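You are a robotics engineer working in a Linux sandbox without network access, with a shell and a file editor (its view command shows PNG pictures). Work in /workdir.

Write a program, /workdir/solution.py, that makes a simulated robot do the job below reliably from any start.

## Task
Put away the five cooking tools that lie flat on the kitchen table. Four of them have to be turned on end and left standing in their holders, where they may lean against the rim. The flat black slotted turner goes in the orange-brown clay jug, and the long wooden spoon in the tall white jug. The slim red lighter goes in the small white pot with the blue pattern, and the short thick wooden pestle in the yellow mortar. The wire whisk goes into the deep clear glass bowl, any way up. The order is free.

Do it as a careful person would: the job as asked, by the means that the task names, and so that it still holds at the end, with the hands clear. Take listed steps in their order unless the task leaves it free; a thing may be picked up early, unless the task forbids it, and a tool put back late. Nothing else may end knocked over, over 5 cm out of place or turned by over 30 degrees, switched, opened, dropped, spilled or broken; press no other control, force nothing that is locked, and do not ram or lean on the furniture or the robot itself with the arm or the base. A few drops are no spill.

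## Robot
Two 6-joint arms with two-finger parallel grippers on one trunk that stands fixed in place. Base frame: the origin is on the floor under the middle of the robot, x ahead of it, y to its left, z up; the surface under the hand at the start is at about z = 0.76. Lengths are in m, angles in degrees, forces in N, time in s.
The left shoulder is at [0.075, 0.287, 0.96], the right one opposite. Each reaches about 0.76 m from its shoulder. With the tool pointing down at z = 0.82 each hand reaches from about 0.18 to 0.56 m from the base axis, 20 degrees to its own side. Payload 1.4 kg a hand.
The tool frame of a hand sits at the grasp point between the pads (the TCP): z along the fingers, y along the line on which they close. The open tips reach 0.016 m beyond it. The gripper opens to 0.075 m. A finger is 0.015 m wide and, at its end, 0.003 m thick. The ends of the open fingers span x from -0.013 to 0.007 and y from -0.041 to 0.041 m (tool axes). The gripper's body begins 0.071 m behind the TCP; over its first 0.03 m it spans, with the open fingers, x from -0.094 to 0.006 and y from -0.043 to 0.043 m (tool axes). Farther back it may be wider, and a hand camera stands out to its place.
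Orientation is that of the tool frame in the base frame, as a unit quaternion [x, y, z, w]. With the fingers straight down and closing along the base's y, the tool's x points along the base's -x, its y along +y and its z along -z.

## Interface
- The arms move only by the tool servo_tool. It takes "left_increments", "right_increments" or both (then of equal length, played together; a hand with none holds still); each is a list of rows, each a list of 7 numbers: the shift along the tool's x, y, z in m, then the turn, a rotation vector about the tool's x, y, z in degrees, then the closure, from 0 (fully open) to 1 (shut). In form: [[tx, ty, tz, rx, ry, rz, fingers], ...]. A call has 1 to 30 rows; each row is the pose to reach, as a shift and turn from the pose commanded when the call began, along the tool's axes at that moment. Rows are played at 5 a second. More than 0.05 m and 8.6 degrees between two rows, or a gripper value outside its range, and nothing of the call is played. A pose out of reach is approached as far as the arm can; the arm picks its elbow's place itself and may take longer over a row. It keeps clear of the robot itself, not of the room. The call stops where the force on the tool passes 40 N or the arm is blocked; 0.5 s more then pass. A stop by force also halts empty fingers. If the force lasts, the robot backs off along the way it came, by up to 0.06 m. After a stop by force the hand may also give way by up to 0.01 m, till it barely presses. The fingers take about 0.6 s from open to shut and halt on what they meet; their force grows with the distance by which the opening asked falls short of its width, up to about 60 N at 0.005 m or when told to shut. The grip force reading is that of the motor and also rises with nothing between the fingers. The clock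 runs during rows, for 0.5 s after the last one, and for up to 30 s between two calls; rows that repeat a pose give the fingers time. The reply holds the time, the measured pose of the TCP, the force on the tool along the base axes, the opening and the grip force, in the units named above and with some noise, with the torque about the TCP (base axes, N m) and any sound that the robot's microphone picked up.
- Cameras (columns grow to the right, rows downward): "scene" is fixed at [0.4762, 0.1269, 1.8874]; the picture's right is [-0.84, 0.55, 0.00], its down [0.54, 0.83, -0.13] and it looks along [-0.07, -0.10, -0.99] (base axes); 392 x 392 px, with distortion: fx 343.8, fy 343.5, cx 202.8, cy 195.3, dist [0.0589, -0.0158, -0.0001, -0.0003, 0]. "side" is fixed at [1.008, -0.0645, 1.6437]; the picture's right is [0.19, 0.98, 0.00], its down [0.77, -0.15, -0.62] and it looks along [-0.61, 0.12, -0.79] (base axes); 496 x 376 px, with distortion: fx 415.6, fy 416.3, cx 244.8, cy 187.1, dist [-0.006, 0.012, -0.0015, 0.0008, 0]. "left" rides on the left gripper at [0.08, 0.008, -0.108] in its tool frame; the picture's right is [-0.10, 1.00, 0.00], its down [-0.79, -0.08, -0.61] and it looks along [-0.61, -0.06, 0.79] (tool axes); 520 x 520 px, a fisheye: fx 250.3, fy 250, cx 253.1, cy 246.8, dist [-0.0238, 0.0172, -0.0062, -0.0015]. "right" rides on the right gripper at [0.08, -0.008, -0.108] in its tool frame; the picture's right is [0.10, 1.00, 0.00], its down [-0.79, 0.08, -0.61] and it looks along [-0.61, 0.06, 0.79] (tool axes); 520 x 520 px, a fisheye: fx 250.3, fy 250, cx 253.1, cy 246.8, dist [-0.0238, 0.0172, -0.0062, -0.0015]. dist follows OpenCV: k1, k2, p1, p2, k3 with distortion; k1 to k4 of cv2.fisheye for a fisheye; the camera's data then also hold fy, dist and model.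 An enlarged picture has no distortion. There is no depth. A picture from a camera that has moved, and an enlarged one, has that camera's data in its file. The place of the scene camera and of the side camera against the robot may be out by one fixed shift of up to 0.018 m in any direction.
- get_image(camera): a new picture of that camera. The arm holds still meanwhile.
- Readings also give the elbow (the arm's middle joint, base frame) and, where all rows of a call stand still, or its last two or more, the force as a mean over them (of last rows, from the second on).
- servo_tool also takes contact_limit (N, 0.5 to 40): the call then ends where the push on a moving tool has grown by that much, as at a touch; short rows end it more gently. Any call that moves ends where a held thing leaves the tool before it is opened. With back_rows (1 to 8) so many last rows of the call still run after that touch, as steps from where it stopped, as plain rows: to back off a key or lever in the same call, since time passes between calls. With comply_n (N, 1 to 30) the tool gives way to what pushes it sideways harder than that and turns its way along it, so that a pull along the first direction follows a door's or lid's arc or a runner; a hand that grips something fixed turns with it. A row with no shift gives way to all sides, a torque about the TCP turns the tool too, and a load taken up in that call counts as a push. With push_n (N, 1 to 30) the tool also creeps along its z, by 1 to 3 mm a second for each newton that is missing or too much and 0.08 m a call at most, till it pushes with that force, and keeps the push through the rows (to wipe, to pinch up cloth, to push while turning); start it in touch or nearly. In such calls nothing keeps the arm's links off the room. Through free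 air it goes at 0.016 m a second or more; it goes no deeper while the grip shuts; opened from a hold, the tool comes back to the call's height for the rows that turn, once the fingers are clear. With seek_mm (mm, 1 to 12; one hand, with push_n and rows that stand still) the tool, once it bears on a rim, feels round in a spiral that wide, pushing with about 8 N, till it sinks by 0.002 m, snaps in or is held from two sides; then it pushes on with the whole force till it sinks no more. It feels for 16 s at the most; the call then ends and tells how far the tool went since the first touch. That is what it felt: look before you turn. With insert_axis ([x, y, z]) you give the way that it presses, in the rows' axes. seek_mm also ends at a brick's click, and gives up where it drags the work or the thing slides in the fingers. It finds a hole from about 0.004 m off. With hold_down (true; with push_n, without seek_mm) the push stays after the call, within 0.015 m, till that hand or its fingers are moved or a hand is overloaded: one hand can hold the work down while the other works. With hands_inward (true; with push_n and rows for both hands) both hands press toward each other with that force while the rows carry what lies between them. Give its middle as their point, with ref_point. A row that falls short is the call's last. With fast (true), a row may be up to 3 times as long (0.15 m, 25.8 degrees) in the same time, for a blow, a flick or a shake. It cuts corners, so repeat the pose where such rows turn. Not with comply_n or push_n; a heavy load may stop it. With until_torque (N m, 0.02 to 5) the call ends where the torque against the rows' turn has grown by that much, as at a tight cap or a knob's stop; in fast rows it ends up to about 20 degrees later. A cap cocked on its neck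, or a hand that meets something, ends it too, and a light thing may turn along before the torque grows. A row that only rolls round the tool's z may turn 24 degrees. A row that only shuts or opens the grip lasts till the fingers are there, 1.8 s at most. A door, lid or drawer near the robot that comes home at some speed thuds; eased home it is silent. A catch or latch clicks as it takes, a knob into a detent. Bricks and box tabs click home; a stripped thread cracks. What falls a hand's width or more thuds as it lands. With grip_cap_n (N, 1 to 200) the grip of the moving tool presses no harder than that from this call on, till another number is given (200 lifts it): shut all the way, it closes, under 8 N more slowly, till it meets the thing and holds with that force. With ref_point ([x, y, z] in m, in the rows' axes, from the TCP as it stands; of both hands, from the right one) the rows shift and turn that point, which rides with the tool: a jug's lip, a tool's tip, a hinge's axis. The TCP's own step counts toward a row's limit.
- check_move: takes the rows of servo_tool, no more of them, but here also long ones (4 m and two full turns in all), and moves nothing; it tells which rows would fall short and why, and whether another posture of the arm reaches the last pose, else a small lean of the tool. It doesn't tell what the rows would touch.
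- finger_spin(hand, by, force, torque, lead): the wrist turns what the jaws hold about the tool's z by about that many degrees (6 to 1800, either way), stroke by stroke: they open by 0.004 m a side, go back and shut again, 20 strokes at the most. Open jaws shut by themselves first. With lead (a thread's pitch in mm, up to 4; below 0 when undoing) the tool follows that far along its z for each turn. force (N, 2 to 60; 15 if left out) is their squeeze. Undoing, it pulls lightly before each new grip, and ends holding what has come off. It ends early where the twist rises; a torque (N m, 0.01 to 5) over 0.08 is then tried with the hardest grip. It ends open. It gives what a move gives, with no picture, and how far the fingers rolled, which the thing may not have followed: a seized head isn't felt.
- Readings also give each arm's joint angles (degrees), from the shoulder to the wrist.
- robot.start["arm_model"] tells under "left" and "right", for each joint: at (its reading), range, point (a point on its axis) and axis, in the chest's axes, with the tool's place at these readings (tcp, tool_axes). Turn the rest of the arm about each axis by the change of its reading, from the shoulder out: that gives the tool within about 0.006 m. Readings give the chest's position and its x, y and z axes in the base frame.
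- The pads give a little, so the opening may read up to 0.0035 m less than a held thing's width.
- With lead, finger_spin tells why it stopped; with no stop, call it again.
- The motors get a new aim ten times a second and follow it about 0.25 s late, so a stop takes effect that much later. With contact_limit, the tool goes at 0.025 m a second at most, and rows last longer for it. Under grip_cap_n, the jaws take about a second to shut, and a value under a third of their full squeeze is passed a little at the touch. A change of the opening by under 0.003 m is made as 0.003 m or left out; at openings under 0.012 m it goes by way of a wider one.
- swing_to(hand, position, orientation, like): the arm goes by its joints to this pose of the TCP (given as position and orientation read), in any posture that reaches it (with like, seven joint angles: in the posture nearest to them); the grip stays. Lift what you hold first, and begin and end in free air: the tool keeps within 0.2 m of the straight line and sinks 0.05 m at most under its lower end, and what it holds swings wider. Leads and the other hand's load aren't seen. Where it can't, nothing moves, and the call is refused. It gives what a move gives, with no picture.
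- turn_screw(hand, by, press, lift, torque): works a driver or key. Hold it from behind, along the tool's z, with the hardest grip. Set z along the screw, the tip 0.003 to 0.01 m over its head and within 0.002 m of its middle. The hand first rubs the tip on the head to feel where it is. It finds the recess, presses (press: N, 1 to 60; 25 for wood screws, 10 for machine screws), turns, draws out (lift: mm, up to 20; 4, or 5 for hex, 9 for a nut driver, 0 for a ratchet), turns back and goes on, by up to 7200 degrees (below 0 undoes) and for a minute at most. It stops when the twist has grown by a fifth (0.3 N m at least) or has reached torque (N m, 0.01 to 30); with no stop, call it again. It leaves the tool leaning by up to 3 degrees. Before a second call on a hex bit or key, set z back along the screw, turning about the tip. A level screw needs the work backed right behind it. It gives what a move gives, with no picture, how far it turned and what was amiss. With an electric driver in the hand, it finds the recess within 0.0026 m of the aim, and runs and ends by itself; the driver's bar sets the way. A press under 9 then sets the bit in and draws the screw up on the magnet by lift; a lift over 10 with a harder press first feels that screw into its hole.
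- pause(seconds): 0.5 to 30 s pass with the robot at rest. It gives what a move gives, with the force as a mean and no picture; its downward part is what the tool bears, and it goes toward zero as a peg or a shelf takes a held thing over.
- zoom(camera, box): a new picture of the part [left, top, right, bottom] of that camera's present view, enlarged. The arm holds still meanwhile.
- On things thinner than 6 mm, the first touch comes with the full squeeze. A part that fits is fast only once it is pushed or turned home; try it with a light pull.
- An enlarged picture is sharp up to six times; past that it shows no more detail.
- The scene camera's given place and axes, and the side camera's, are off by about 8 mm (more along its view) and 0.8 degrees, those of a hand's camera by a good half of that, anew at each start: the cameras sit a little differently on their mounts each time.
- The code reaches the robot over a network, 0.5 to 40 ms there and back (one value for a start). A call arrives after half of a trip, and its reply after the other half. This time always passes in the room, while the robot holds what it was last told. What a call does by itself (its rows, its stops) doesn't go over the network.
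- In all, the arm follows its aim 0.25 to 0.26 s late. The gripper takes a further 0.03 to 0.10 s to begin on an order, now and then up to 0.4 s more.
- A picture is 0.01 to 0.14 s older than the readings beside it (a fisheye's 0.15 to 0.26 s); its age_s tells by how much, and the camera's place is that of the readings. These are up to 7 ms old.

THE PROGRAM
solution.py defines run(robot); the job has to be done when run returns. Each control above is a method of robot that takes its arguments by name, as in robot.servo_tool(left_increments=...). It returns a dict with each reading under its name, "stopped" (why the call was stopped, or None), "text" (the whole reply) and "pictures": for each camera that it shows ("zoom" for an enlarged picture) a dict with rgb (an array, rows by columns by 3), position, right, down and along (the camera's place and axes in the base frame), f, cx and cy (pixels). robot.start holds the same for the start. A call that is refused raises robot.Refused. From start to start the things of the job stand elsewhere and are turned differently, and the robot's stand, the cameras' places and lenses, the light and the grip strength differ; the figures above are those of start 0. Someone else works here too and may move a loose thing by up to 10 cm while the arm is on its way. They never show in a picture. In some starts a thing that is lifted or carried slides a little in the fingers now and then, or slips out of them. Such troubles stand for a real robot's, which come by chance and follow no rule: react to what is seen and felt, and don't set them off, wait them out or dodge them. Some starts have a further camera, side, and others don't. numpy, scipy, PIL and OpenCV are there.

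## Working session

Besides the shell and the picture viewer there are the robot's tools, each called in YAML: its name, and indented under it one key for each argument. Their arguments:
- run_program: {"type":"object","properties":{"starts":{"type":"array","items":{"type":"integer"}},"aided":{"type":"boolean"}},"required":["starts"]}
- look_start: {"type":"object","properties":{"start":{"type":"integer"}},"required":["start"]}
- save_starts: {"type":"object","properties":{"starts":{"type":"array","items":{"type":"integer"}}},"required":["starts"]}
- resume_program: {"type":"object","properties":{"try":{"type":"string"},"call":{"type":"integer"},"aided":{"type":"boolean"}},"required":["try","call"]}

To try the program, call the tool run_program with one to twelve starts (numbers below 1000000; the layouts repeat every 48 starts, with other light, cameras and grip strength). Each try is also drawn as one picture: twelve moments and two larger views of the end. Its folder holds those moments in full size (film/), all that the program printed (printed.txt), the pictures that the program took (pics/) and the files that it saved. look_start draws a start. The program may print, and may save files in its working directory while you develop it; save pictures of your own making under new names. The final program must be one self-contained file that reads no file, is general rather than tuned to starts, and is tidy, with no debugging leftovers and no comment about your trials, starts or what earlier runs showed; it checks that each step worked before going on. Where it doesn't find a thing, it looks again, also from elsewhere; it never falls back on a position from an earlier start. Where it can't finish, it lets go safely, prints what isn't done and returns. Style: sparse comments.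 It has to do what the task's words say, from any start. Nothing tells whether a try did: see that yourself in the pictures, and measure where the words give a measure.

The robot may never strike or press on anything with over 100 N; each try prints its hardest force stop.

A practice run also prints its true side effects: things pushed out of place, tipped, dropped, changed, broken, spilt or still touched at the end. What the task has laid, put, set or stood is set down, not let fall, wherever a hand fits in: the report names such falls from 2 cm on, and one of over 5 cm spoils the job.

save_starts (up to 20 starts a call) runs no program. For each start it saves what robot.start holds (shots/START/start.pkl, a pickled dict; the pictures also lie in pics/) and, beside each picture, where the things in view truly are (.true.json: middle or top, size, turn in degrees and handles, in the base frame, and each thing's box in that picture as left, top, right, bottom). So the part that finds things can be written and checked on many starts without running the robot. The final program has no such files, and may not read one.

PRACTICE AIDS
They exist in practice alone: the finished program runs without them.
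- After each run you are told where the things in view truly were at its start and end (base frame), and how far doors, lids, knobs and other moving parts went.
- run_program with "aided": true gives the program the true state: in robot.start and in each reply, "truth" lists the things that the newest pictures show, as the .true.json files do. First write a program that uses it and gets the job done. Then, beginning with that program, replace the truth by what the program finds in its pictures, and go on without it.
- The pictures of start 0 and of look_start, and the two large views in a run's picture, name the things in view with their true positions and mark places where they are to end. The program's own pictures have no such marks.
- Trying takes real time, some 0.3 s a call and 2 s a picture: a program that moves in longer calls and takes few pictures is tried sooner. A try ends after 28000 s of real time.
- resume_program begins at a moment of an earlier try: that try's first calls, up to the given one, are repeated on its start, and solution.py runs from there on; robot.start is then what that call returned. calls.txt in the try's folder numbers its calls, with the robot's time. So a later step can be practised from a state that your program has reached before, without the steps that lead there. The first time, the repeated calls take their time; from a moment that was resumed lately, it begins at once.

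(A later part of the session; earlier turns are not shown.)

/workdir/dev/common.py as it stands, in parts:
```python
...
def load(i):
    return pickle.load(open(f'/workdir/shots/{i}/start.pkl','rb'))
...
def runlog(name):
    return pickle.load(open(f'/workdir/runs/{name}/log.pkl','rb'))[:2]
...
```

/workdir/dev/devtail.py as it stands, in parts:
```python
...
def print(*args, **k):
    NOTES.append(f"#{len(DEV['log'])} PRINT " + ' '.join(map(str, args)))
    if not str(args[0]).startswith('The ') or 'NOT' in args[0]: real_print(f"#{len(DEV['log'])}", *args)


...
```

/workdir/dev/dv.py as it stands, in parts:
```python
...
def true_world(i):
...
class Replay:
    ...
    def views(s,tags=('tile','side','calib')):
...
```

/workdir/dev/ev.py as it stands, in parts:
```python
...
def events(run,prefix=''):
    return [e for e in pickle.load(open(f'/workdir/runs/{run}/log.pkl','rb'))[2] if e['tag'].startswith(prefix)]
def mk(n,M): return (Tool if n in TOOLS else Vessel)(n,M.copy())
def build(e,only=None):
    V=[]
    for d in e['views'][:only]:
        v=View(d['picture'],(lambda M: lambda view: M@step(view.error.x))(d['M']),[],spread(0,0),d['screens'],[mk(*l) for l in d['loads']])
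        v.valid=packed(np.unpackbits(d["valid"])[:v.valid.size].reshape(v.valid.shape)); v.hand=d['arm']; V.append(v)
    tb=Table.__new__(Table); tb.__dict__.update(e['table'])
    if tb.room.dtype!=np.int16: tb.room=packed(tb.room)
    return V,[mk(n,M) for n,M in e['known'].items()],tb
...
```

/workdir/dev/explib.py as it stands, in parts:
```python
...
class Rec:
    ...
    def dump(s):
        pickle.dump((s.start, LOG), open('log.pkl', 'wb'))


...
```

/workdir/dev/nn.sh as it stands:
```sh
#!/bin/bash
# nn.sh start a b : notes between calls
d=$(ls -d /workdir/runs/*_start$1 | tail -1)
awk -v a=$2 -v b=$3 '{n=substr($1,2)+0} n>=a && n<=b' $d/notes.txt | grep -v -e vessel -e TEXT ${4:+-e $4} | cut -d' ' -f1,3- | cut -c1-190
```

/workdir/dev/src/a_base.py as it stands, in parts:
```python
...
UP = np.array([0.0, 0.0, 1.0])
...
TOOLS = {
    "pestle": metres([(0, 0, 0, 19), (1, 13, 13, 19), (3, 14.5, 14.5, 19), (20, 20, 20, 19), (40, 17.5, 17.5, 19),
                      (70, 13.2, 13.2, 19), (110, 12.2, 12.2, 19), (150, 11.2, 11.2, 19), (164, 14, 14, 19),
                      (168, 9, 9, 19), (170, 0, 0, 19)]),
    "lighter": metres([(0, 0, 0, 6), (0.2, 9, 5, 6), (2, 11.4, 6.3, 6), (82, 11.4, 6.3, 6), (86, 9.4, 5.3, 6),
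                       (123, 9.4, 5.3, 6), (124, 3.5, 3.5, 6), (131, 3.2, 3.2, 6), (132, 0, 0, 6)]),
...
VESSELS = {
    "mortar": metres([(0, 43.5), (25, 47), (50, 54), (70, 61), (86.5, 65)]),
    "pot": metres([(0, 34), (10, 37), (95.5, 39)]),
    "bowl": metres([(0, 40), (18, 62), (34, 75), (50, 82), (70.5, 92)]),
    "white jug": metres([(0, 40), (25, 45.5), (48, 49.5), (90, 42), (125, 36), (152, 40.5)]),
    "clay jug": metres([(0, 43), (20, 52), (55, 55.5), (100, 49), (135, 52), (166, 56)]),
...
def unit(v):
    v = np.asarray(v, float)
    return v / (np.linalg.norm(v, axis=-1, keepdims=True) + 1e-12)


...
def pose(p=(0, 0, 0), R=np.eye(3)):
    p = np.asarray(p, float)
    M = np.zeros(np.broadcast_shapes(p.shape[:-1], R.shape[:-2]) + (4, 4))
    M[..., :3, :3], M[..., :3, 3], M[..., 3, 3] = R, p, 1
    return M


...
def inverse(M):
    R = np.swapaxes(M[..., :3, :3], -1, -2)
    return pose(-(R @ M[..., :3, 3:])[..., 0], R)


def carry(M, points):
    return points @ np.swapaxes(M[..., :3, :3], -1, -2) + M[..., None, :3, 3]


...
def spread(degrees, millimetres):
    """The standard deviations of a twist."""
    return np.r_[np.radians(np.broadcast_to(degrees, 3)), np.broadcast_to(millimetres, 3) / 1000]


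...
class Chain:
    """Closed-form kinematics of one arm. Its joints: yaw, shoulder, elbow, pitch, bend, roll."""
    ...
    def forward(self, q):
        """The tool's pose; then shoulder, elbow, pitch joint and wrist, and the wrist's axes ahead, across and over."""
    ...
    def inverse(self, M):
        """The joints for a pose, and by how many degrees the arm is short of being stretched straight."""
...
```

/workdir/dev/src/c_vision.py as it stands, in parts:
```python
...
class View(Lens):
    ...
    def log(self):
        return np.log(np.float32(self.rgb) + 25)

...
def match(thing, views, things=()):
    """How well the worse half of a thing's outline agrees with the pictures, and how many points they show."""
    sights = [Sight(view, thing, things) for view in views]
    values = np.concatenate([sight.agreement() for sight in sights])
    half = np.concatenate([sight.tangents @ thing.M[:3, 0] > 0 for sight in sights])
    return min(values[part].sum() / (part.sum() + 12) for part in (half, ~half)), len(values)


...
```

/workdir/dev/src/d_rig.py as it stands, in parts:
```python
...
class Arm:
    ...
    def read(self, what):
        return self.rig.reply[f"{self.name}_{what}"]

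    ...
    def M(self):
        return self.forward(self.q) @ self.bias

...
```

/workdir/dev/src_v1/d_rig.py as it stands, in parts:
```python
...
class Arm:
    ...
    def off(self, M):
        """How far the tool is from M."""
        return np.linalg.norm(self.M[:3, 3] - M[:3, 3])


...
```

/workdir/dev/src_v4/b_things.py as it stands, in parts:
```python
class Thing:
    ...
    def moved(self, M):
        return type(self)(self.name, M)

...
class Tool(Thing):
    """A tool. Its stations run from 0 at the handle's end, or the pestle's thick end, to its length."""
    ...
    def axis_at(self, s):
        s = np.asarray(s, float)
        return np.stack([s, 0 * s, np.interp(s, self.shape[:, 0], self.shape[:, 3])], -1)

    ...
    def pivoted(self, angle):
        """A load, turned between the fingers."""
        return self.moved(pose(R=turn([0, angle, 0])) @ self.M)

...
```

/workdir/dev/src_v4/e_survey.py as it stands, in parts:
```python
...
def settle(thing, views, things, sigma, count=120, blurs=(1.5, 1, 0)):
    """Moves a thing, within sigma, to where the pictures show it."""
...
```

View /workdir/view/c.png

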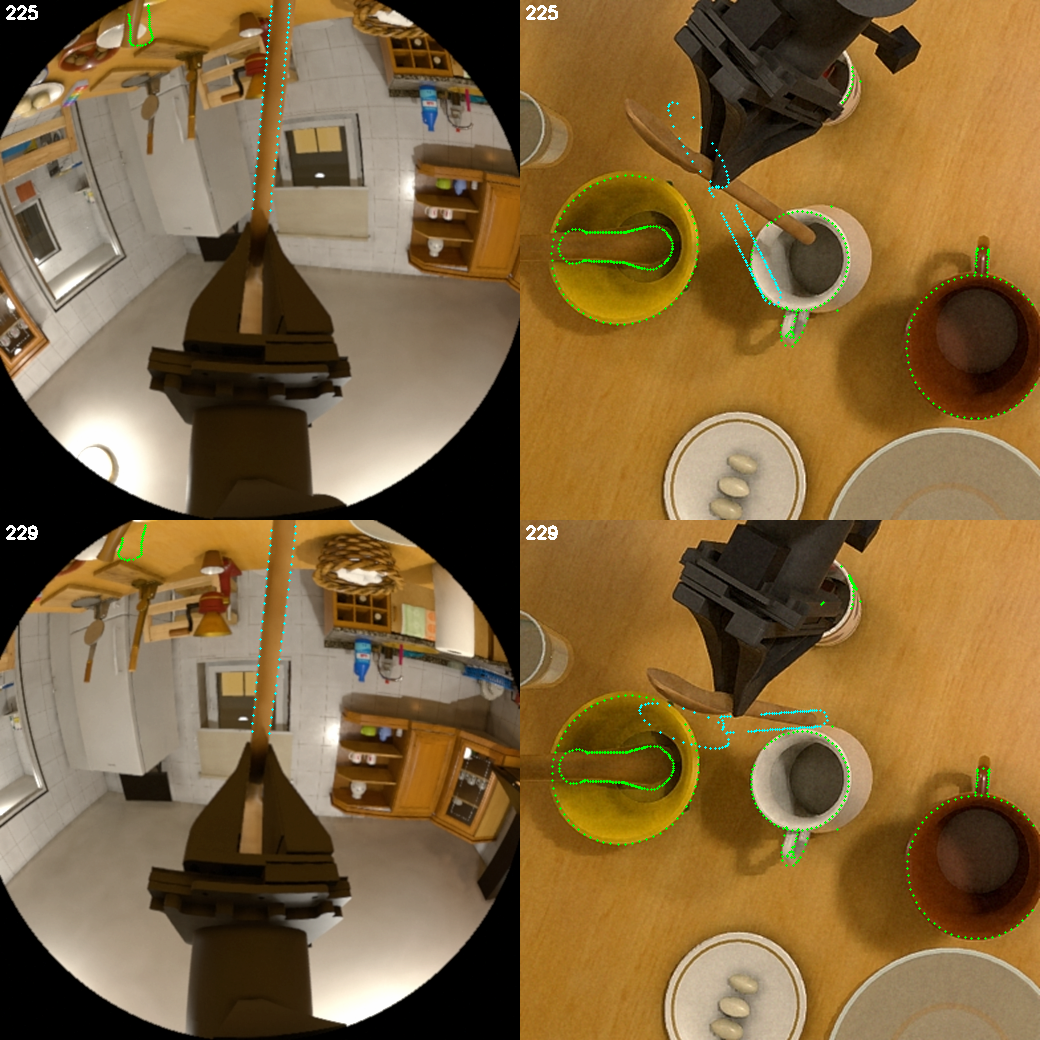

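```bash
cd /workdir/dev; cat > t52.py <<'E'
from ev import *
import sys,glob
out={}
for d in sorted(sum([glob.glob('/workdir/runs/'+a+'*') for a in sys.argv[1:]],[])):
    run=d.split('/')[-1]
    try: E=events(run)
    except Exception: continue
    for i,e in enumerate(E):
        if not e['tag'].startswith('gauge') or not E[i-1]['tag'].startswith('track') or E[i-1]['k']!=e['k']: continue
        V,T,tb=build(e); a=[a for a in e['arms'] if a['load']][0]; load=mk(*a['load'])
        tool=load.moved(a['M']@load.M); tool.centre=inverse(load.M)[:3,3]; M0=tool.M
        s0=match(tool,V[1:],T)[0]; h=tool.moved(M0); h.centre=tool.centre
        settle(h,V[:1],T,spread((3,1,2),(1.5,2,2)),700,(2.5,1.5,1,0)); sh=match(h,V[:1],T)
        settle(tool,V[1:],T,spread((4,2,2),8),1500,(4,2.5,1.5,1,0))
        foot=load.axis_at(np.array([0 if M0[2,0]>0 else load.length]))
        d1=(carry(tool.M,foot)-carry(M0,foot))[0]*1000; d2=(carry(tool.M,tool.centre[None])-carry(M0,tool.centre[None]))[0]*1000
        out.setdefault(load.name,[]).append(f"{run[9:]}:{e['k']} {s0:.2f}>{match(tool,V[1:],T)[0]:.2f} h{sh[0]:.2f} tcp{np.hypot(*d2[:2]):.0f},{d2[2]:.0f} foot{np.hypot(*d1[:2]):.0f}")
for n,v in out.items(): print(n,' | '.join(v))
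E
(OMP_NUM_THREADS=1 python3 t52.py 018 012_start3[0-4] > /tmp/a.txt 2>&1 & OMP_NUM_THREADS=1 python3 t52.py 019 > /tmp/b.txt 2>&1; wait); cat /tmp/a.txt; echo; grep -e ^spoon -e ^turner /tmp/b.txt
```

```text
pestle 308:143 0.13>0.36 h0.48 tcp7,-7 foot7 | 337:80 0.04>0.41 h-0.01 tcp9,-9 foot3 | 344:139 -0.06>0.29 h0.14 tcp4,8 foot13 | 344:144 -0.06>0.31 h0.15 tcp10,-11 foot7 | 346:79 0.07>0.45 h0.16 tcp10,-3 foot8 | 346:84 0.28>0.40 h0.05 tcp1,-5 foot2 | 18:80 0.07>0.40 h0.16 tcp1,-0 foot3 | 24:121 -0.04>0.29 h0.12 tcp10,-6 foot22 | 24:126 0.25>0.27 h0.38 tcp3,-3 foot3 | 3030:122 0.19>0.39 h0.40 tcp7,-9 foot5 | 3036:79 -0.03>0.39 h0.02 tcp13,-6 foot3 | 3036:84 0.19>0.46 h0.11 tcp5,-0 foot2 | 344:79 0.07>0.37 h0.19 tcp5,-0 foot5 | 40:79 0.03>0.46 h0.13 tcp12,-6 foot8 | 40:84 0.24>0.43 h0.09 tcp6,-3 foot1 | 4062:79 0.21>0.44 h0.13 tcp3,0 foot3 | 42:125 0.10>0.42 h0.19 tcp5,5 foot9
whisk 308:231 0.37>0.38 h0.35 tcp2,-0 foot1 | 337:129 0.33>0.33 h0.33 tcp2,-9 foot3 | 344:273 0.27>0.42 h0.25 tcp8,-2 foot7 | 346:157 0.02>0.28 h0.30 tcp5,2 foot4 | 18:131 0.12>0.29 h0.31 tcp2,-10 foot2 | 24:177 0.10>0.32 h0.36 tcp1,-2 foot2 | 3030:212 0.19>0.36 h0.27 tcp1,1 foot2 | 3036:135 0.26>0.39 h0.36 tcp2,-2 foot3 | 344:178 0.28>0.41 h0.28 tcp2,3 foot2 | 40:193 0.12>0.36 h0.30 tcp4,-4 foot4 | 4062:131 0.29>0.39 h0.23 tcp2,-3 foot2 | 42:199 0.25>0.38 h0.37 tcp5,-10 foot4
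lighter 308:325 0.12>0.30 h0.52 tcp7,1 foot6 | 337:181 0.30>0.54 h0.47 tcp3,-3 foot3 | 344:324 0.16>0.38 h0.48 tcp5,1 foot5 | 346:296 0.12>0.39 h0.51 tcp4,1 foot4 | 18:204 0.19>0.26 h0.44 tcp4,-4 foot1 | 24:273 0.23>0.46 h0.59 tcp10,-12 foot17 | 3030:308 0.01>0.12 h0.45 tcp6,8 foot8 | 3036:186 0.23>0.50 h0.59 tcp7,-6 foot5 | 344:229 0.41>0.48 h0.47 tcp1,-2 foot2 | 40:244 0.00>0.42 h0.15 tcp6,2 foot7 | 4062:225 0.39>0.32 h0.48 tcp3,2 foot5 | 42:315 0.17>0.47 h0.27 tcp1,1 foot3
spoon 308:375 -0.03>0.46 h0.37 tcp9,0 foot10 | 337:231 0.12>0.56 h0.35 tcp9,-10 foot7 | 344:396 0.12>0.44 h0.44 tcp13,-10 foot14 | 346:345 0.05>0.41 h0.47 tcp9,-4 foot8 | 18:255 0.07>0.29 h0.42 tcp10,-10 foot22 | 24:323 -0.09>0.43 h0.44 tcp12,1 foot14 | 3030:358 0.08>0.48 h0.34 tcp15,-1 foot14 | 3036:236 0.00>0.56 h0.24 tcp7,-3 foot6 | 344:281 0.06>0.41 h0.48 tcp5,-1 foot5 | 40:357 0.06>0.42 h0.41 tcp10,-10 foot4 | 4062:276 0.27>0.45 h0.43 tcp2,-3 foot0 | 42:366 -0.01>0.59 h0.45 tcp7,-7 foot6
turner 308:427 0.21>0.46 h0.45 tcp2,-8 foot2 | 337:335 0.13>0.37 h0.45 tcp2,-6 foot15 | 344:517 0.06>0.28 h0.48 tcp5,-1 foot13 | 346:399 0.39>0.44 h0.45 tcp2,1 foot2 | 18:309 0.07>0.32 h0.49 tcp5,-1 foot3 | 24:423 0.21>0.35 h0.49 tcp3,-3 foot3 | 3030:410 0.16>0.40 h0.46 tcp3,3 foot2 | 3036:288 -0.05>0.46 h0.43 tcp11,-7 foot9 | 344:335 -0.00>0.33 h0.40 tcp6,-5 foot24 | 40:408 0.28>0.47 h0.42 tcp2,-3 foot4 | 4062:329 0.33>0.45 h0.40 tcp1,-2 foot1 | 42:473 0.11>0.45 h0.45 tcp2,-2 foot3

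spoon 391:203 -0.05>-0.01 h0.39 tcp27,4 foot26 | 397:214 0.00>0.22 h0.33 tcp5,-0 foot6 | 398:229 0.03>0.40 h0.49 tcp6,1 foot23 | 401:355 0.04>0.18 h0.34 tcp8,-6 foot13 | 403:204 -0.06>0.04 h0.46 tcp18,-15 foot31 | 404:263 0.40>0.44 h0.43 tcp5,-6 foot7 | 405:225 -0.05>0.29 h0.42 tcp14,-7 foot22 | 405:229 -0.11>0.20 h0.31 tcp24,-16 foot36 | 406:206 -0.05>0.41 h0.34 tcp4,0 foot6
turner 391:271 0.13>0.25 h0.46 tcp4,9 foot7 | 397:260 0.11>0.10 h0.39 tcp3,-5 foot9 | 398:275 0.09>0.42 h0.39 tcp2,2 foot3 | 401:421 0.01>0.21 h0.46 tcp9,-3 foot6 | 401:425 -0.01>0.24 h0.36 tcp9,6 foot23 | 403:249 -0.06>0.24 h0.44 tcp8,-2 foot7 | 404:309 -0.06>0.08 h0.46 tcp5,9 foot21 | 405:298 -0.05>0.35 h0.43 tcp15,-6 foot15 | 406:301 -0.18>0.19 h0.48 tcp25,-20 foot39
```

```bash
cd /workdir/dev; cat > t53.py <<'E'
from ev import *
import sys,glob
rows=[]
for d in sorted(sum([glob.glob('/workdir/runs/'+a+'*') for a in sys.argv[2:]],[])):
    run=d.split('/')[-1]
    try: E=events(run); st=runlog(run)[0]
    except Exception: continue
    ch=[Chain(st['arm_model'][n],np.array(st['chest position'])) for n in('left','right')]
    for i,e in enumerate(E):
        if not e['tag'].startswith('gauge') or not E[i-1]['tag'].startswith('track') or E[i-1]['k']!=e['k']: continue
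        if E[i-2]['tag'].startswith('gauge') and E[i-3]['k']==E[i-2]['k']: continue
        V,T,tb=build(e); j=[j for j,a in enumerate(e['arms']) if a['load']][0]; a=e['arms'][j]; load=mk(*a['load'])
        if load.name not in('spoon','turner','lighter'): continue
        tool=load.moved(a['M']@load.M); tool.centre=inverse(load.M)[:3,3]; M0=tool.M
        settle(tool,V[1:],T,spread((4,2,2),8),1500,(4,2.5,1.5,1,0))
        Mt=tool.M@inverse(load.M); Mm=ch[j].forward(a['q']+a['offsets'])[0]@pose(a['shift'])
        rows.append(dict(run=run,k=e['k'],arm=j,name=load.name,q=a['q'],offsets=a['offsets'],shift=a['shift'],Mt=Mt,Mm=Mm,Mb=a['M'],score=match(tool,V[1:],T)[0],base=ch[j].base))
pickle.dump(rows,open(sys.argv[1],'wb'))
E
(OMP_NUM_THREADS=1 python3 t53.py /tmp/r1.pkl 018 > /tmp/a.txt 2>&1 & OMP_NUM_THREADS=1 python3 t53.py /tmp/r2.pkl 012  > /tmp/b.txt 2>&1; wait); cat /tmp/a.txt /tmp/b.txt; cat > t54.py <<'E'
from dv import *
R=pickle.load(open('/tmp/r1.pkl','rb'))+pickle.load(open('/tmp/r2.pkl','rb'))
np.set_printoptions(precision=0,suppress=True)
for r in sorted(R,key=lambda r:(r['arm'],r['name'])):
    if r['score']<0.33 or r['name']=='lighter': continue
    out=unit((r['Mm'][:3,3]-r['base'])*[1,1,0]); F=np.c_[out,np.cross(UP,out),UP]
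    d=(r['Mt'][:3,3]-r['Mm'][:3,3])@F*1000; w=np.degrees(Rot.from_matrix(r['Mt'][:3,:3]@r['Mm'][:3,:3].T).as_rotvec())@F
    print(r['run'][9:].ljust(4),'LR'[r['arm']],r['name'][:3],'q',r['q'],'d',d,'w',w,'bias',(r['Mb'][:3,3]-r['Mm'][:3,3])@F*1000,'off',r['offsets'],r['shift']*1000)
E
python3 t54.py
```

```text
24   L tur q [23. 31. 52. 20. 69. -8.] d [-6. -5. -5.] w [ 1. -1. -0.] bias [-3. -4. -1.] off [ 1.  1. -1.  2. -0.  3.] [ 1. -1. -2.]
3030 L tur q [25. 28. 57. 14. 83. -7.] d [-5.  0. -1.] w [ 0.  0. -1.] bias [-3. -2. -5.] off [-0.  1. -1.  4.  1.  2.] [0. 0. 0.]
3036 L tur q [ 22.  27.  78. -21. 111.   4.] d [-11.  -3.  -7.] w [ 1. -1. -2.] bias [0. 0. 0.] off [-0.  0. -1. -0. -0. -0.] [ 2. -0. -2.]
40   L tur q [ 21.  27.  76. -16.  68.  -2.] d [-4. -3. -8.] w [-0. -1.  1.] bias [-2. -4. -5.] off [-1.  1. -2.  3. -1. -4.] [-0. -0.  2.]
4062 L tur q [ 12.  36.  43.  24. 104.   5.] d [-0. -1. -2.] w [ 1. -0.  4.] bias [0. 0. 0.] off [ 1.  0. -0. -0.  0. -1.] [ 3.  0. -3.]
42   L tur q [ 25.  36.  55.   5. 109.  -0.] d [-0.  2. -4.] w [ 0. -0.  3.] bias [-1.  0. -2.] off [ 1. -1.  2. -5. -0.  2.] [ 1.  2. -5.]
308  L tur q [  8.  17.  81.  -3.  57. -15.] d [-3. -1. -8.] w [-1. -0.  7.] bias [-2. -3.  0.] off [-1.  1. -1.  1. -1.  2.] [-0.  1. -0.]
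337  L tur q [ 15.  27.  76. -18.  91.   5.] d [-2. -1. -6.] w [ 0. -5.  3.] bias [0. 0. 0.] off [ 1. -0.  0. -2.  0. -1.] [ 1. -1. -3.]
346  L tur q [  9.  19.  85. -21.  57.  -6.] d [-0. -0. -2.] w [-0.  2.  0.] bias [-2. -1. -3.] off [-1.  1. -1.  1. -3. -0.] [ 1. -1. -0.]
354  L tur q [ 10.  18.  82. -10.  59.  -0.] d [ 0. -3. -4.] w [ 1.  1. -3.] bias [-4. -6. -0.] off [-1.  0.  0.  2. -1. -1.] [ 1. -1. -1.]
364  L tur q [ 19.  27.  81. -28.  90.  -2.] d [ -6.  -5. -10.] w [-0. -1.  5.] bias [ 2.  4. -1.] off [-0.  1. -2.  4.  1. -3.] [ 1. -1.  1.]
375  L tur q [ 12.  19.  88. -24.  57.  -6.] d [-6.  1. -9.] w [ 1.  1. -1.] bias [-4. -3. -3.] off [ 0.  1. -1.  1. -1.  1.] [ 2. -1. -2.]
378  L tur q [16. 42. 44. 12. 59. -3.] d [-6. -1. -2.] w [ 1.  0. -2.] bias [-0. -1. -0.] off [ 1. -2.  3. -5. -1.  2.] [ 1. -1. -4.]
24   R spo q [ 24.  24.  60.  25. 116.   9.] d [-10.   6.   1.] w [-0.  1. -5.] bias [0. 0. 0.] off [-0.  1. -1.  4.  1.  1.] [-2.  1.  1.]
3030 R spo q [20. 31. 43. 45. 97.  7.] d [-15.  -3.  -2.] w [-0. -0. -3.] bias [-2.  3. -1.] off [ 0.  0. -1.  1. -2. -1.] [-0. -0. -2.]
3036 R spo q [ 16.  31.  78. -28.  92.   0.] d [-7.  2. -3.] w [ 1.  0. -7.] bias [0. 0. 0.] off [-1.  2. -3.  3. -2.  2.] [0. 1. 1.]
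344  R spo q [ 28.  41.  53.  -8. 143.  -6.] d [-5. -0. -1.] w [ 1. -0.  0.] bias [0. 0. 0.] off [ 1.  0. -0. -0.  3. -1.] [ 3.  1. -2.]
40   R spo q [ 19.  45.  70. -54. 136.  -2.] d [ -9.  -4. -10.] w [-4. -4. 11.] bias [0. 0. 0.] off [ 0. -0.  0. -1. -0.  1.] [ 0.  1. -3.]
4062 R spo q [ 39.  27.  76. -22. 159.  12.] d [ 0. -2. -3.] w [ 1.  0. -2.] bias [0. 0. 0.] off [-1.  3. -3.  6.  0.  3.] [ 2. -1.  2.]
42   R spo q [ 33.  27.  82. -31. 137.   3.] d [ 7.  1. -7.] w [0. 0. 2.] bias [0. 0. 0.] off [-2.  2. -2.  2. -2. -2.] [1. 1. 2.]
308  R spo q [ 15.  21.  92. -32.  56.  -3.] d [-10.  -3.  -2.] w [ 1.  1. -1.] bias [-1.  1. -3.] off [-0.  0. -0.  0. -2.  1.] [-0. -0. -0.]
337  R spo q [ 23.  21.  84. -18. 101.   5.] d [ -9.   0. -10.] w [ 1. -0. -4.] bias [0. 0. 0.] off [-1.  2. -2.  4. -2. -0.] [-0.  1.  3.]
344  R spo q [ 29.  23.  88. -31. 150.   8.] d [ -5.  12. -10.] w [ 1.  2. -5.] bias [0. 0. 0.] off [0. 0. 0. 0. 0. 0.] [0. 0. 0.]
346  R spo q [ 28.  29.  81. -29. 130.   5.] d [-7. -5. -4.] w [ 0. -1. -3.] bias [0. 0. 0.] off [ 0.  1. -1.  1. -0. -3.] [ 2. -0. -2.]
354  R spo q [ 30.  33.  58.   8. 112.   8.] d [-1. -6. -0.] w [ 0.  1. -9.] bias [0. 0. 0.] off [ 0.  1. -1.  3.  0. -3.] [-0.  1.  1.]
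364  R spo q [  8.  27.  85. -28.  49.  -4.] d [-10.   1.  -6.] w [ 1. -0. -9.] bias [-4.  1. -4.] off [ 2.  0. -1.  1.  3. -0.] [ 0.  1. -2.]
375  R spo q [ 30.  31.  60.   7. 117.   3.] d [-4.  2. -2.] w [1. 1. 3.] bias [0. 0. 0.] off [-1.  1. -1.  2. -1.  1.] [-0. -1. -0.]
378  R spo q [ 31.  42.  50.  -7. 134.  -3.] d [-8.  1. -4.] w [-1.  0. -0.] bias [0. 0. 0.] off [-2.  2. -3.  3. -2. -1.] [-0.  1.  3.]
378  R spo q [14. 42. 53. -7. 57.  1.] d [ 7.  2. -3.] w [-1. -0. -4.] bias [-2.  2.  4.] off [-2.  2. -3.  3. -2. -1.] [-0.  1.  3.]
```

```bash
cd /workdir/dev; ./nn.sh 405 68 100 route | cut -c1-230 | grep -v -e review -e search; echo; ./nn.sh 406 70 100 route | grep -e gauge -e left -e placing| cut -c1-230;  echo; ./nn.sh 401 66 90 route | grep -e gauge -e left -e placing| cut -c1-150; python3 ev.py 019_start405 $(grep -e "gauge" -e " left 0" /workdir/runs/019_start405/notes.txt | sed -n '2,4p' | cut -d' ' -f1 | tr -d '#')
```

```text
#68 bias right [-0.2 -0.5  0.1  5.7 -1.4 -2.6]
#69 gauge (0.457 0.356) [-7.7 -0.4  0.2  0.2 -1.3 -0.9] [pestle mid [ 0.36  -0.26   0.831] x [-0.996 -0.087 -0.011] err [ 0 -6 -2] true yaw -83.0 tilt 86]
#69 placing 1.980 [-0.    -0.375  0.927] [-0.    -0.375  0.927]
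#73 bias right [ 0.2 -0.5  0.1  0.4 -0.3 -3. ]
#74 track mortar 0.294 (0.281 0.032) [mortar mid [ 0.654 -0.221  0.846] x [0.998 0.061 0.   ]]
#74 gauge (0.068 0.188 0.092 -0.025 0.054 -0.030 0.016 -0.035 -0.026 -0.034 -0.031 -0.047 -0.085 -0.055) [  0.8  -2.8  -2.  -14.   -3.7   2. ] [pestle mid [ 0.648 -0.249  0.979] x [-0.047 -0
#74 placing 1.896 [-0.    -0.375  0.927] [-0.    -0.375  0.927]
#76 descend 1.013 [ 0.974 -0.488 -2.501]
#77 descend 0.984 [ -0.9   0.2 -11.6]
#78 descend 0.955 [2.  0.9 3.1]
#80 bias right [ 0.2 -0.5  0.1  0.3 -0.3 -3. ]
#81 gauge (0.322 0.250) [-0.943 -1.105  0.69  -1.653  1.336 -1.18 ] [pestle mid [ 0.658 -0.256  0.883] x [-0.008 -0.361  0.933] err [  1 -19 -16] true yaw 45.0 tilt 19]
#82 descend 0.943 [ 0.571  1.346 -1.619]
#83 descend 0.931 [-0.593  0.342  2.632]
#84 descend 0.925 [-0.1 -0.9  4.4]
#90 bias right [ 0.118 -0.358  0.08  -1.314  0.292 -0.365]
#91 left 0.399 [pestle mid [ 0.663 -0.258  0.849] x [ 0.231 -0.667  0.709] err [ -1 -14   3] true yaw 37.0 tilt 46]
#98 standing 0.397 [pestle mid [ 0.653 -0.221  0.863] x [ 0.031 -0.134  0.99 ] err [-11  23  17] true yaw 37.0 tilt 46]
#98 plan whisk 0.312 left [ 0.108  0.    -0.14  -1.     0.   ] 0

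#73 gauge (0.349 0.307) [ 1.4 -1.3 -1.8 -4.2  0.2  0.5] [pestle mid [ 0.679 -0.33   0.988] x [-0.312 -0.266  0.912] err [-2 -9 -4] true yaw 56.0 tilt 23]
#73 placing 2.195 [-0.265 -0.265  0.927] [-0.265 -0.265  0.927]
#80 gauge (0.389 0.309) [ 2.34  -1.217  0.451  1.76  -0.482  0.183] [pestle mid [ 0.673 -0.335  0.883] x [-0.272 -0.248  0.93 ] err [ -2 -11  -4] true yaw 54.0 tilt 21]
#90 left 0.250 [pestle mid [ 0.656 -0.321  0.85 ] x [-0.635 -0.189  0.749] err [-2 -7  1] true yaw 46.0 tilt 41]
#97 plan whisk 0.386 left [ 0.108  0.175  0.    -1.     0.   ] 0

#68 gauge (0.253 0.219) [ 2.6  2.1  0.6  0.5  3.3 -0. ] [pestle mid [ 0.377 -0.292  0.826] x [-0.993 -0.111  0.025] err [ 15   8 -21] true yaw -80.0 t
#68 placing 0.462 [-0.265  0.265  0.927] [-0.265  0.265  0.927]
#72 gauge (-0.007 0.021 0.024 -0.052 0.026 -0.023 -0.085 -0.112 -0.031 -0.042 -0.020 -0.118 -0.036 -0.080) [  6.2 -34.8   2.2  -4.9   3.8  11.5] [pest
#72 placing 0.806 [-0.375  0.     0.927] [-0.375  0.     0.927]
#76 gauge (-0.072 0.091 -0.064 0.068 -0.040 0.006 -0.053 -0.030 -0.057 -0.081 -0.068 -0.043 -0.044 -0.050) [ -1.3 -22.8   0.5   5.9  -2.8  -8.6] [pest
#76 placing 0.628 [-0.265 -0.265  0.927] [-0.265 -0.265  0.927]
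#80 gauge (0.006 -0.065 -0.068 -0.109 -0.089 -0.017 -0.119 0.020 -0.068 -0.105 -0.097 -0.120 -0.075 -0.026) [-6.7 44.5 -3.  13.1 -4.7 -1.4] [pestle mi
#80 placing 1.209 [-0.265  0.265  0.927] [-0.265  0.265  0.927]
#84 gauge (0.012 0.128 -0.043 0.005 0.043 0.004 0.038 -0.032 -0.024 -0.069 -0.025 -0.021 -0.034 -0.055) [ -2.1  10.1   0.2 -11.8  -3.4   7.6] [pestle 
#84 placing 2.122 [0.    0.375 0.927] [0.    0.375 0.927]
#88 gauge (0.153 0.097 -0.051 -0.033 -0.008 0.012 -0.066 0.056 -0.131 0.050 -0.117 0.047 -0.143 0.052) [ 0.1 -0.8  2.1  0.  -5.6  0.6] [pestle mid [ 0
```

View /workdir/view/c.png

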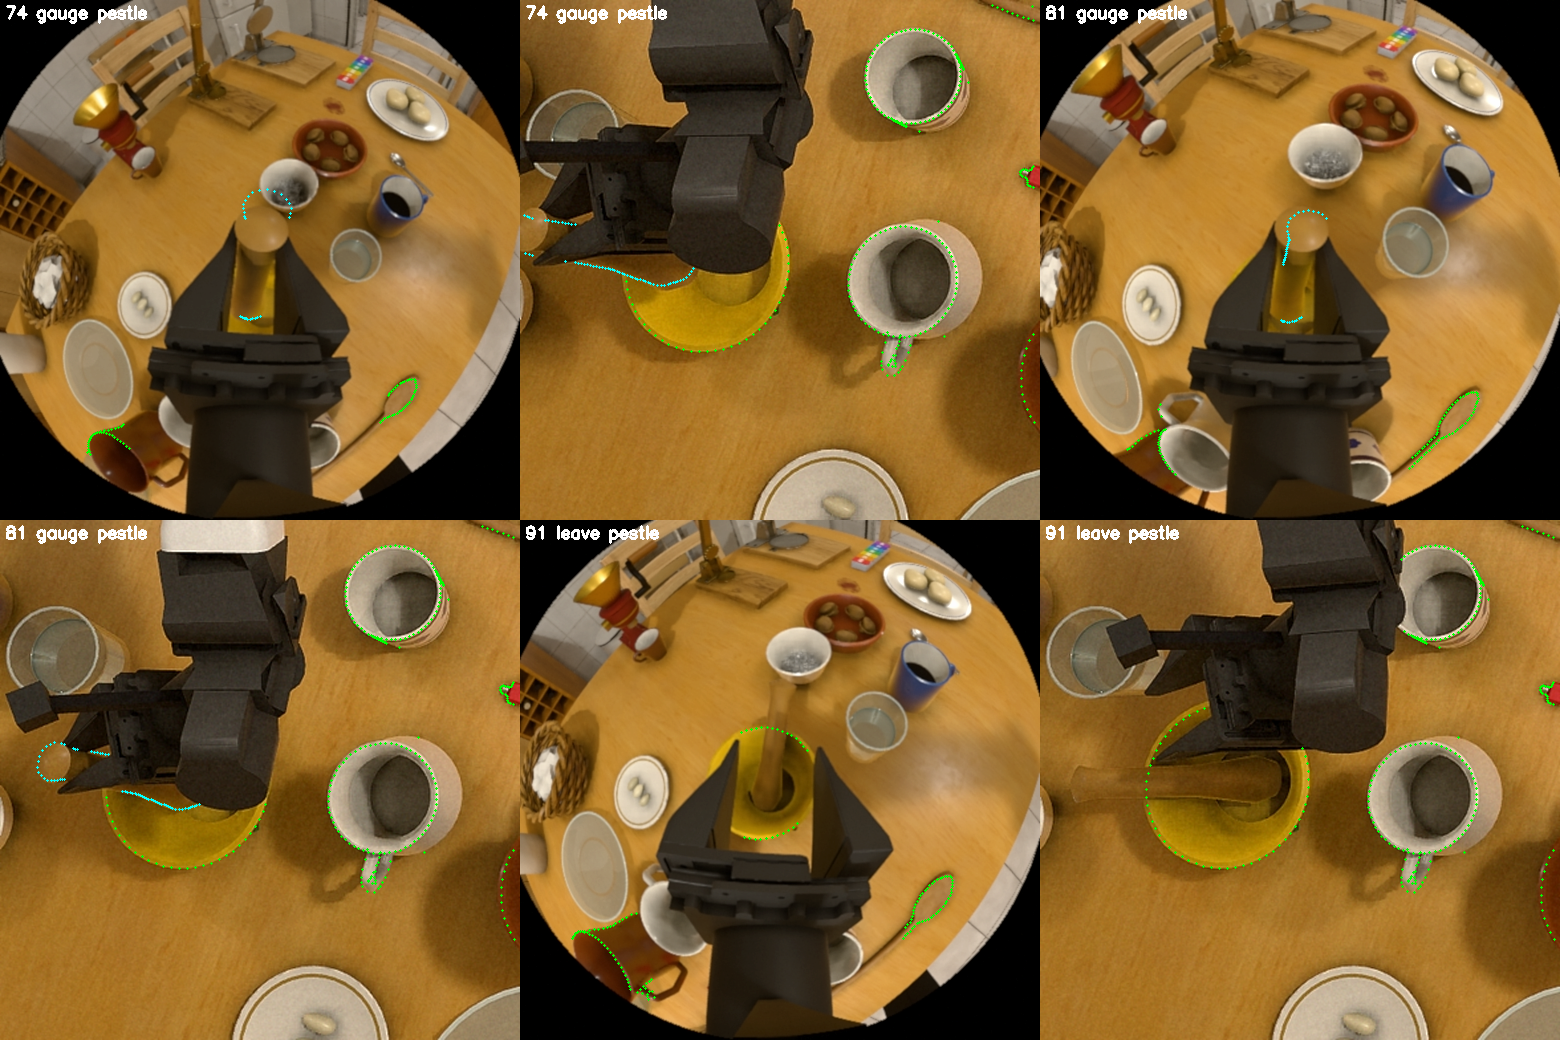

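```bash
cd /workdir/dev; cat > t55.py <<'E'
# gauge variants on logged events against the truth
from ev import *
import sys,glob,types,copy
dv.snapshot=lambda *a:0
exec(open('/workdir/dev/gauges.py').read())
names=sys.argv[2].split(','); rows=[]
for d in sorted(sum([glob.glob('/workdir/runs/'+a+'*') for a in sys.argv[3:]],[])):
    run=d.split('/')[-1]
    try: E=events(run); log=runlog(run)[1]
    except Exception: continue
    first=E[0]; off=np.zeros(3); W=true_world(int(run.split('start')[1]))
    off[:2]=np.median([first['known'][n][:2,3]-W[n].M[:2,3] for n in first['known'] if n in VESSELS and n in W],0)
    for i,e in enumerate(E):
        if not e['tag'].startswith('gauge'): continue
        A=[a for a in e['arms'] if a['load']][0]; name=A['load'][0]
        fresh=[t for n,_,kw,o in log[e['k']-len(e['views']):e['k']] for t in o.get('truth') or [] if 'centre' in t and {'wooden spoon':'spoon'}.get(t['name'],t['name'])==name]
        if not fresh: continue
        V,T,tb=build(e); phase='arr' if E[i-1]['k']==e['k'] else 'mid' if E[i-1]['tag'].startswith('gauge') and E[i-2]['k']==E[i-1]['k'] else 'lift'
        for nv in {len(V),2}:
            r=dict(run=run,k=e['k'],name=name,phase=phase,nv=nv,truth=fresh[-1],off=off,before=A['M']@A['load'][1],hand=A['M'])
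            for g in names:
                t0=time.process_time(); r[g]=globals()[g](A['M'],mk(*A['load']),V[:nv],T)+(time.process_time()-t0,)
            rows.append(r)
pickle.dump(rows,open(sys.argv[1],'wb'))
E
cat > gauges.py <<'E'
def old(M,load,views,things):
    firm, loose = spread((3, 1, 1), (1.5, 2, 2)), spread((4, 8, 1), (9, 2, 8))
    best, scores = None, []
    for swing in (0, 0, 15, -15, 30, -30, 45, -45, 60, -60, 75, -75, 90, -90):
        tool = load.moved(M @ load.pivoted(np.radians(swing)).M)
        tool.centre = inverse(load.M)[:3, 3]
        settle(tool, views, things, loose if scores else firm, 700, (2.5, 1.5, 1, 0))
        score = match(tool, views, things)[0]
        scores.append(score / 1.4 - 0.12 if swing else score / 1.2 - 0.02 if scores else score)
        best = tool if scores[-1] == max(scores) else best
        if len(scores) > 1 and max(scores) > 0.2:
            break
    return best.M,best.M,scores

def new(M,load,views,things):
    firm, loose = spread((4, 1.5, 1.5), 5), spread((4, 7, 1.5), 9)
    best, scores, detail = None, [], []
    for swing in (0, 0, 15, -15, 30, -30, 45, -45, 60, -60, 75, -75, 90, -90):
        held, seen = (load.moved(M @ load.pivoted(np.radians(swing)).M) for _ in range(2))
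        held.centre = seen.centre = inverse(load.M)[:3, 3]
        settle(seen, views[1:], things, loose if scores else firm, 1000, (4, 2.5, 1.5, 1, 0))
        if scores:
            held.M = pose(held.middle - seen.middle) @ seen.M
        settle(held, views[:1], things, spread((2, 1.5, 1.5), (8, 2, 6) if scores else 2), 300, (2.5, 1, 0))
        parts = np.array([match(held, views[:1], things), match(seen, views[1:], things)])
        score = parts[:, 0] @ parts[:, 1] / (parts[:, 1].sum() + 1); detail.append((swing,parts,held.M,seen.M))
        scores.append(score / 1.3 - 0.1 if swing else score / 1.2 - 0.02 if scores else score)
        best = (held, seen) if scores[-1] == max(scores) else best
        if len(scores) > 1 and max(scores) > 0.27:
            break
    return best[0].M,best[1].M,detail
E
cat > t56.py <<'E'
from dv import *
import sys
R=sum([pickle.load(open(f,'rb')) for f in sys.argv[2:]],[]); names=sys.argv[1].split(',')
def err(r,M): 
    t=Tool(r['name'],M); return (t.middle-r['off']-r['truth']['centre'])*1000
if __name__=='__main__':
  for nv in (3,2):
    for ph in ('lift','arr','mid'):
        for n in TOOLS:
            S=[r for r in R if r['nv']==nv and r['phase']==ph and r['name']==n]
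            if not S: continue
            o=f'{nv} {ph:4} {n:7} {len(S):3}'
            for g in ['before']+names:
                e=np.array([np.linalg.norm(err(r,r[g] if g=='before' else r[g][1])) for r in S]); o+=f' | {g} med {np.median(e):4.1f} p90 {np.percentile(e,90):4.1f} max {e.max():3.0f}'
            print(o)
  for g in names: print(g,np.mean([r[g][-1] for r in R]))
E
(OMP_NUM_THREADS=1 timeout 570 python3 t55.py /tmp/g1.pkl old,new 018_start[134] > /tmp/a.txt 2>&1 & OMP_NUM_THREADS=1 timeout 570 python3 t55.py /tmp/g2.pkl old,new 019 018_start2 > /tmp/b.txt 2>&1; wait); cat /tmp/a.txt /tmp/b.txt; python3 t56.py old,new /tmp/g1.pkl /tmp/g2.pkl
```

```text
3 lift pestle   12 | before med  4.6 p90  9.4 max  10 | old med  5.1 p90  6.7 max   9 | new med  5.3 p90  8.0 max  11
3 lift lighter  14 | before med  3.9 p90  5.4 max   7 | old med  2.6 p90  5.1 max   7 | new med  5.0 p90  8.2 max   9
3 lift whisk     8 | before med  6.6 p90  8.4 max   9 | old med  6.7 p90  8.8 max   9 | new med  8.0 p90  9.0 max   9
3 lift spoon     8 | before med  3.2 p90  6.5 max   8 | old med  4.1 p90  5.8 max   8 | new med  4.6 p90  7.8 max  10
3 lift turner    9 | before med  7.8 p90 10.6 max  11 | old med  7.2 p90  8.0 max   8 | new med  6.0 p90  7.8 max   8
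3 arr  pestle   11 | before med  6.2 p90 12.8 max  15 | old med  4.0 p90  5.4 max   6 | new med  4.7 p90  6.3 max   9
3 arr  lighter   8 | before med  4.9 p90  9.4 max  11 | old med  3.5 p90  5.5 max   7 | new med  4.3 p90  5.7 max   6
3 arr  whisk     8 | before med  6.9 p90  9.3 max  11 | old med  8.0 p90 10.4 max  12 | new med  8.8 p90 13.3 max  14
3 arr  spoon     8 | before med  7.9 p90 12.6 max  14 | old med  4.3 p90  8.7 max  13 | new med  3.4 p90  7.4 max  11
3 arr  turner    8 | before med  5.8 p90  9.0 max  10 | old med  7.2 p90  8.3 max  10 | new med  6.1 p90 10.5 max  11
3 mid  pestle    8 | before med  4.2 p90  6.8 max   8 | old med  3.4 p90  6.5 max   7 | new med  4.1 p90  6.6 max   8
3 mid  lighter   8 | before med  2.7 p90  3.9 max   4 | old med  1.9 p90  3.2 max   4 | new med  3.6 p90 11.2 max  16
3 mid  whisk     8 | before med  7.8 p90 10.8 max  13 | old med  8.2 p90  9.8 max  13 | new med 10.5 p90 12.2 max  13
3 mid  spoon     8 | before med  5.3 p90  9.7 max  10 | old med  2.7 p90  3.6 max   4 | new med  3.0 p90  6.2 max   6
3 mid  turner    8 | before med  5.3 p90  9.6 max  12 | old med  6.1 p90  7.9 max   9 | new med  6.0 p90  8.5 max   9
2 lift pestle   23 | before med  5.8 p90  9.8 max  26 | old med  5.2 p90 10.8 max  25 | new med  9.9 p90 15.2 max  60
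2 lift lighter  22 | before med  3.5 p90  5.7 max   7 | old med  3.2 p90  5.2 max   6 | new med  4.5 p90  8.0 max  10
2 lift whisk    16 | before med  7.2 p90 10.0 max  13 | old med  8.5 p90 11.1 max  15 | new med 12.4 p90 15.3 max  22
2 lift spoon    16 | before med  4.4 p90  6.9 max   8 | old med  5.8 p90 17.4 max  18 | new med  6.0 p90  8.9 max  13
2 lift turner   18 | before med  8.0 p90 11.7 max  13 | old med  8.3 p90 11.2 max  14 | new med 11.0 p90 13.2 max  14
2 arr  pestle   25 | before med  8.1 p90 27.5 max  73 | old med  5.4 p90 26.0 max  73 | new med  9.7 p90 30.7 max  53
2 arr  lighter  19 | before med  5.2 p90  8.1 max  11 | old med  4.4 p90  6.9 max  16 | new med  7.3 p90 14.5 max  20
2 arr  whisk    16 | before med  6.5 p90  9.6 max  20 | old med  7.5 p90 10.0 max  17 | new med 10.1 p90 16.4 max  20
2 arr  spoon    17 | before med  7.6 p90 15.6 max  26 | old med  6.1 p90 28.6 max  38 | new med  5.6 p90 16.5 max  25
2 arr  turner   17 | before med  8.8 p90 13.3 max  15 | old med  7.0 p90 12.6 max  17 | new med  8.9 p90 13.5 max  16
2 mid  pestle   17 | before med  5.0 p90 12.3 max  18 | old med  5.2 p90 12.0 max  17 | new med  7.0 p90 14.4 max  19
2 mid  lighter  16 | before med  3.4 p90  5.9 max  13 | old med  3.6 p90  9.7 max  23 | new med  7.4 p90 18.6 max  26
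2 mid  whisk    16 | before med  7.8 p90 11.5 max  16 | old med  7.4 p90 12.2 max  16 | new med 11.9 p90 14.9 max  19
2 mid  spoon    16 | before med  5.5 p90 14.5 max  26 | old med  4.0 p90 22.9 max  31 | new med  6.1 p90 24.7 max  38
2 mid  turner   16 | before med  5.0 p90 11.3 max  13 | old med  7.5 p90 11.5 max  14 | new med  8.2 p90 14.5 max  22
old 0.26871819795049484
new 0.4175515410445545
```

```bash
cd /workdir/dev; cat >> gauges.py <<'E'

def full(M,load,views,things):
    firm, loose = spread((3, 1, 1), (1.5, 2, 2)), spread((4, 8, 1), (9, 2, 8))
    detail=[]
    for swing in (0, 0, 15, -15, 30, -30, 45, -45, 60, -60, 75, -75, 90, -90):
        tool = load.moved(M @ load.pivoted(np.radians(swing)).M)
        tool.centre = inverse(load.M)[:3, 3]
        settle(tool, views, things, loose if detail else firm, 700, (2.5, 1.5, 1, 0))
        detail.append((swing,match(tool, views, things),[match(tool,[v],things) for v in views],tool.M))
        if len(detail) > 1 and detail[0][1][0] > 0.3: break
    return M,M,detail
E
(OMP_NUM_THREADS=1 timeout 575 python3 t55.py /tmp/g1.pkl full 018 019 > /tmp/a.txt 2>&1 & OMP_NUM_THREADS=1 timeout 575 python3 t55.py /tmp/g2.pkl full 011 012 > /tmp/b.txt 2>&1; wait); cat /tmp/a.txt /tmp/b.txt; ls -la /tmp/g?.pkl
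```

```text
numpy/_core/fromnumeric.py:3860: RuntimeWarning: Mean of empty slice.
  return _methods._mean(a, axis=axis, dtype=dtype,
numpy/_core/_methods.py:144: RuntimeWarning: invalid value encountered in scalar divide
  ret = ret.dtype.type(ret / rcount)
-rw-r--r-- 1 agent agent 623718 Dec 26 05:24 /tmp/g1.pkl
-rw-r--r-- 1 agent agent 707115 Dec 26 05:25 /tmp/g2.pkl
```

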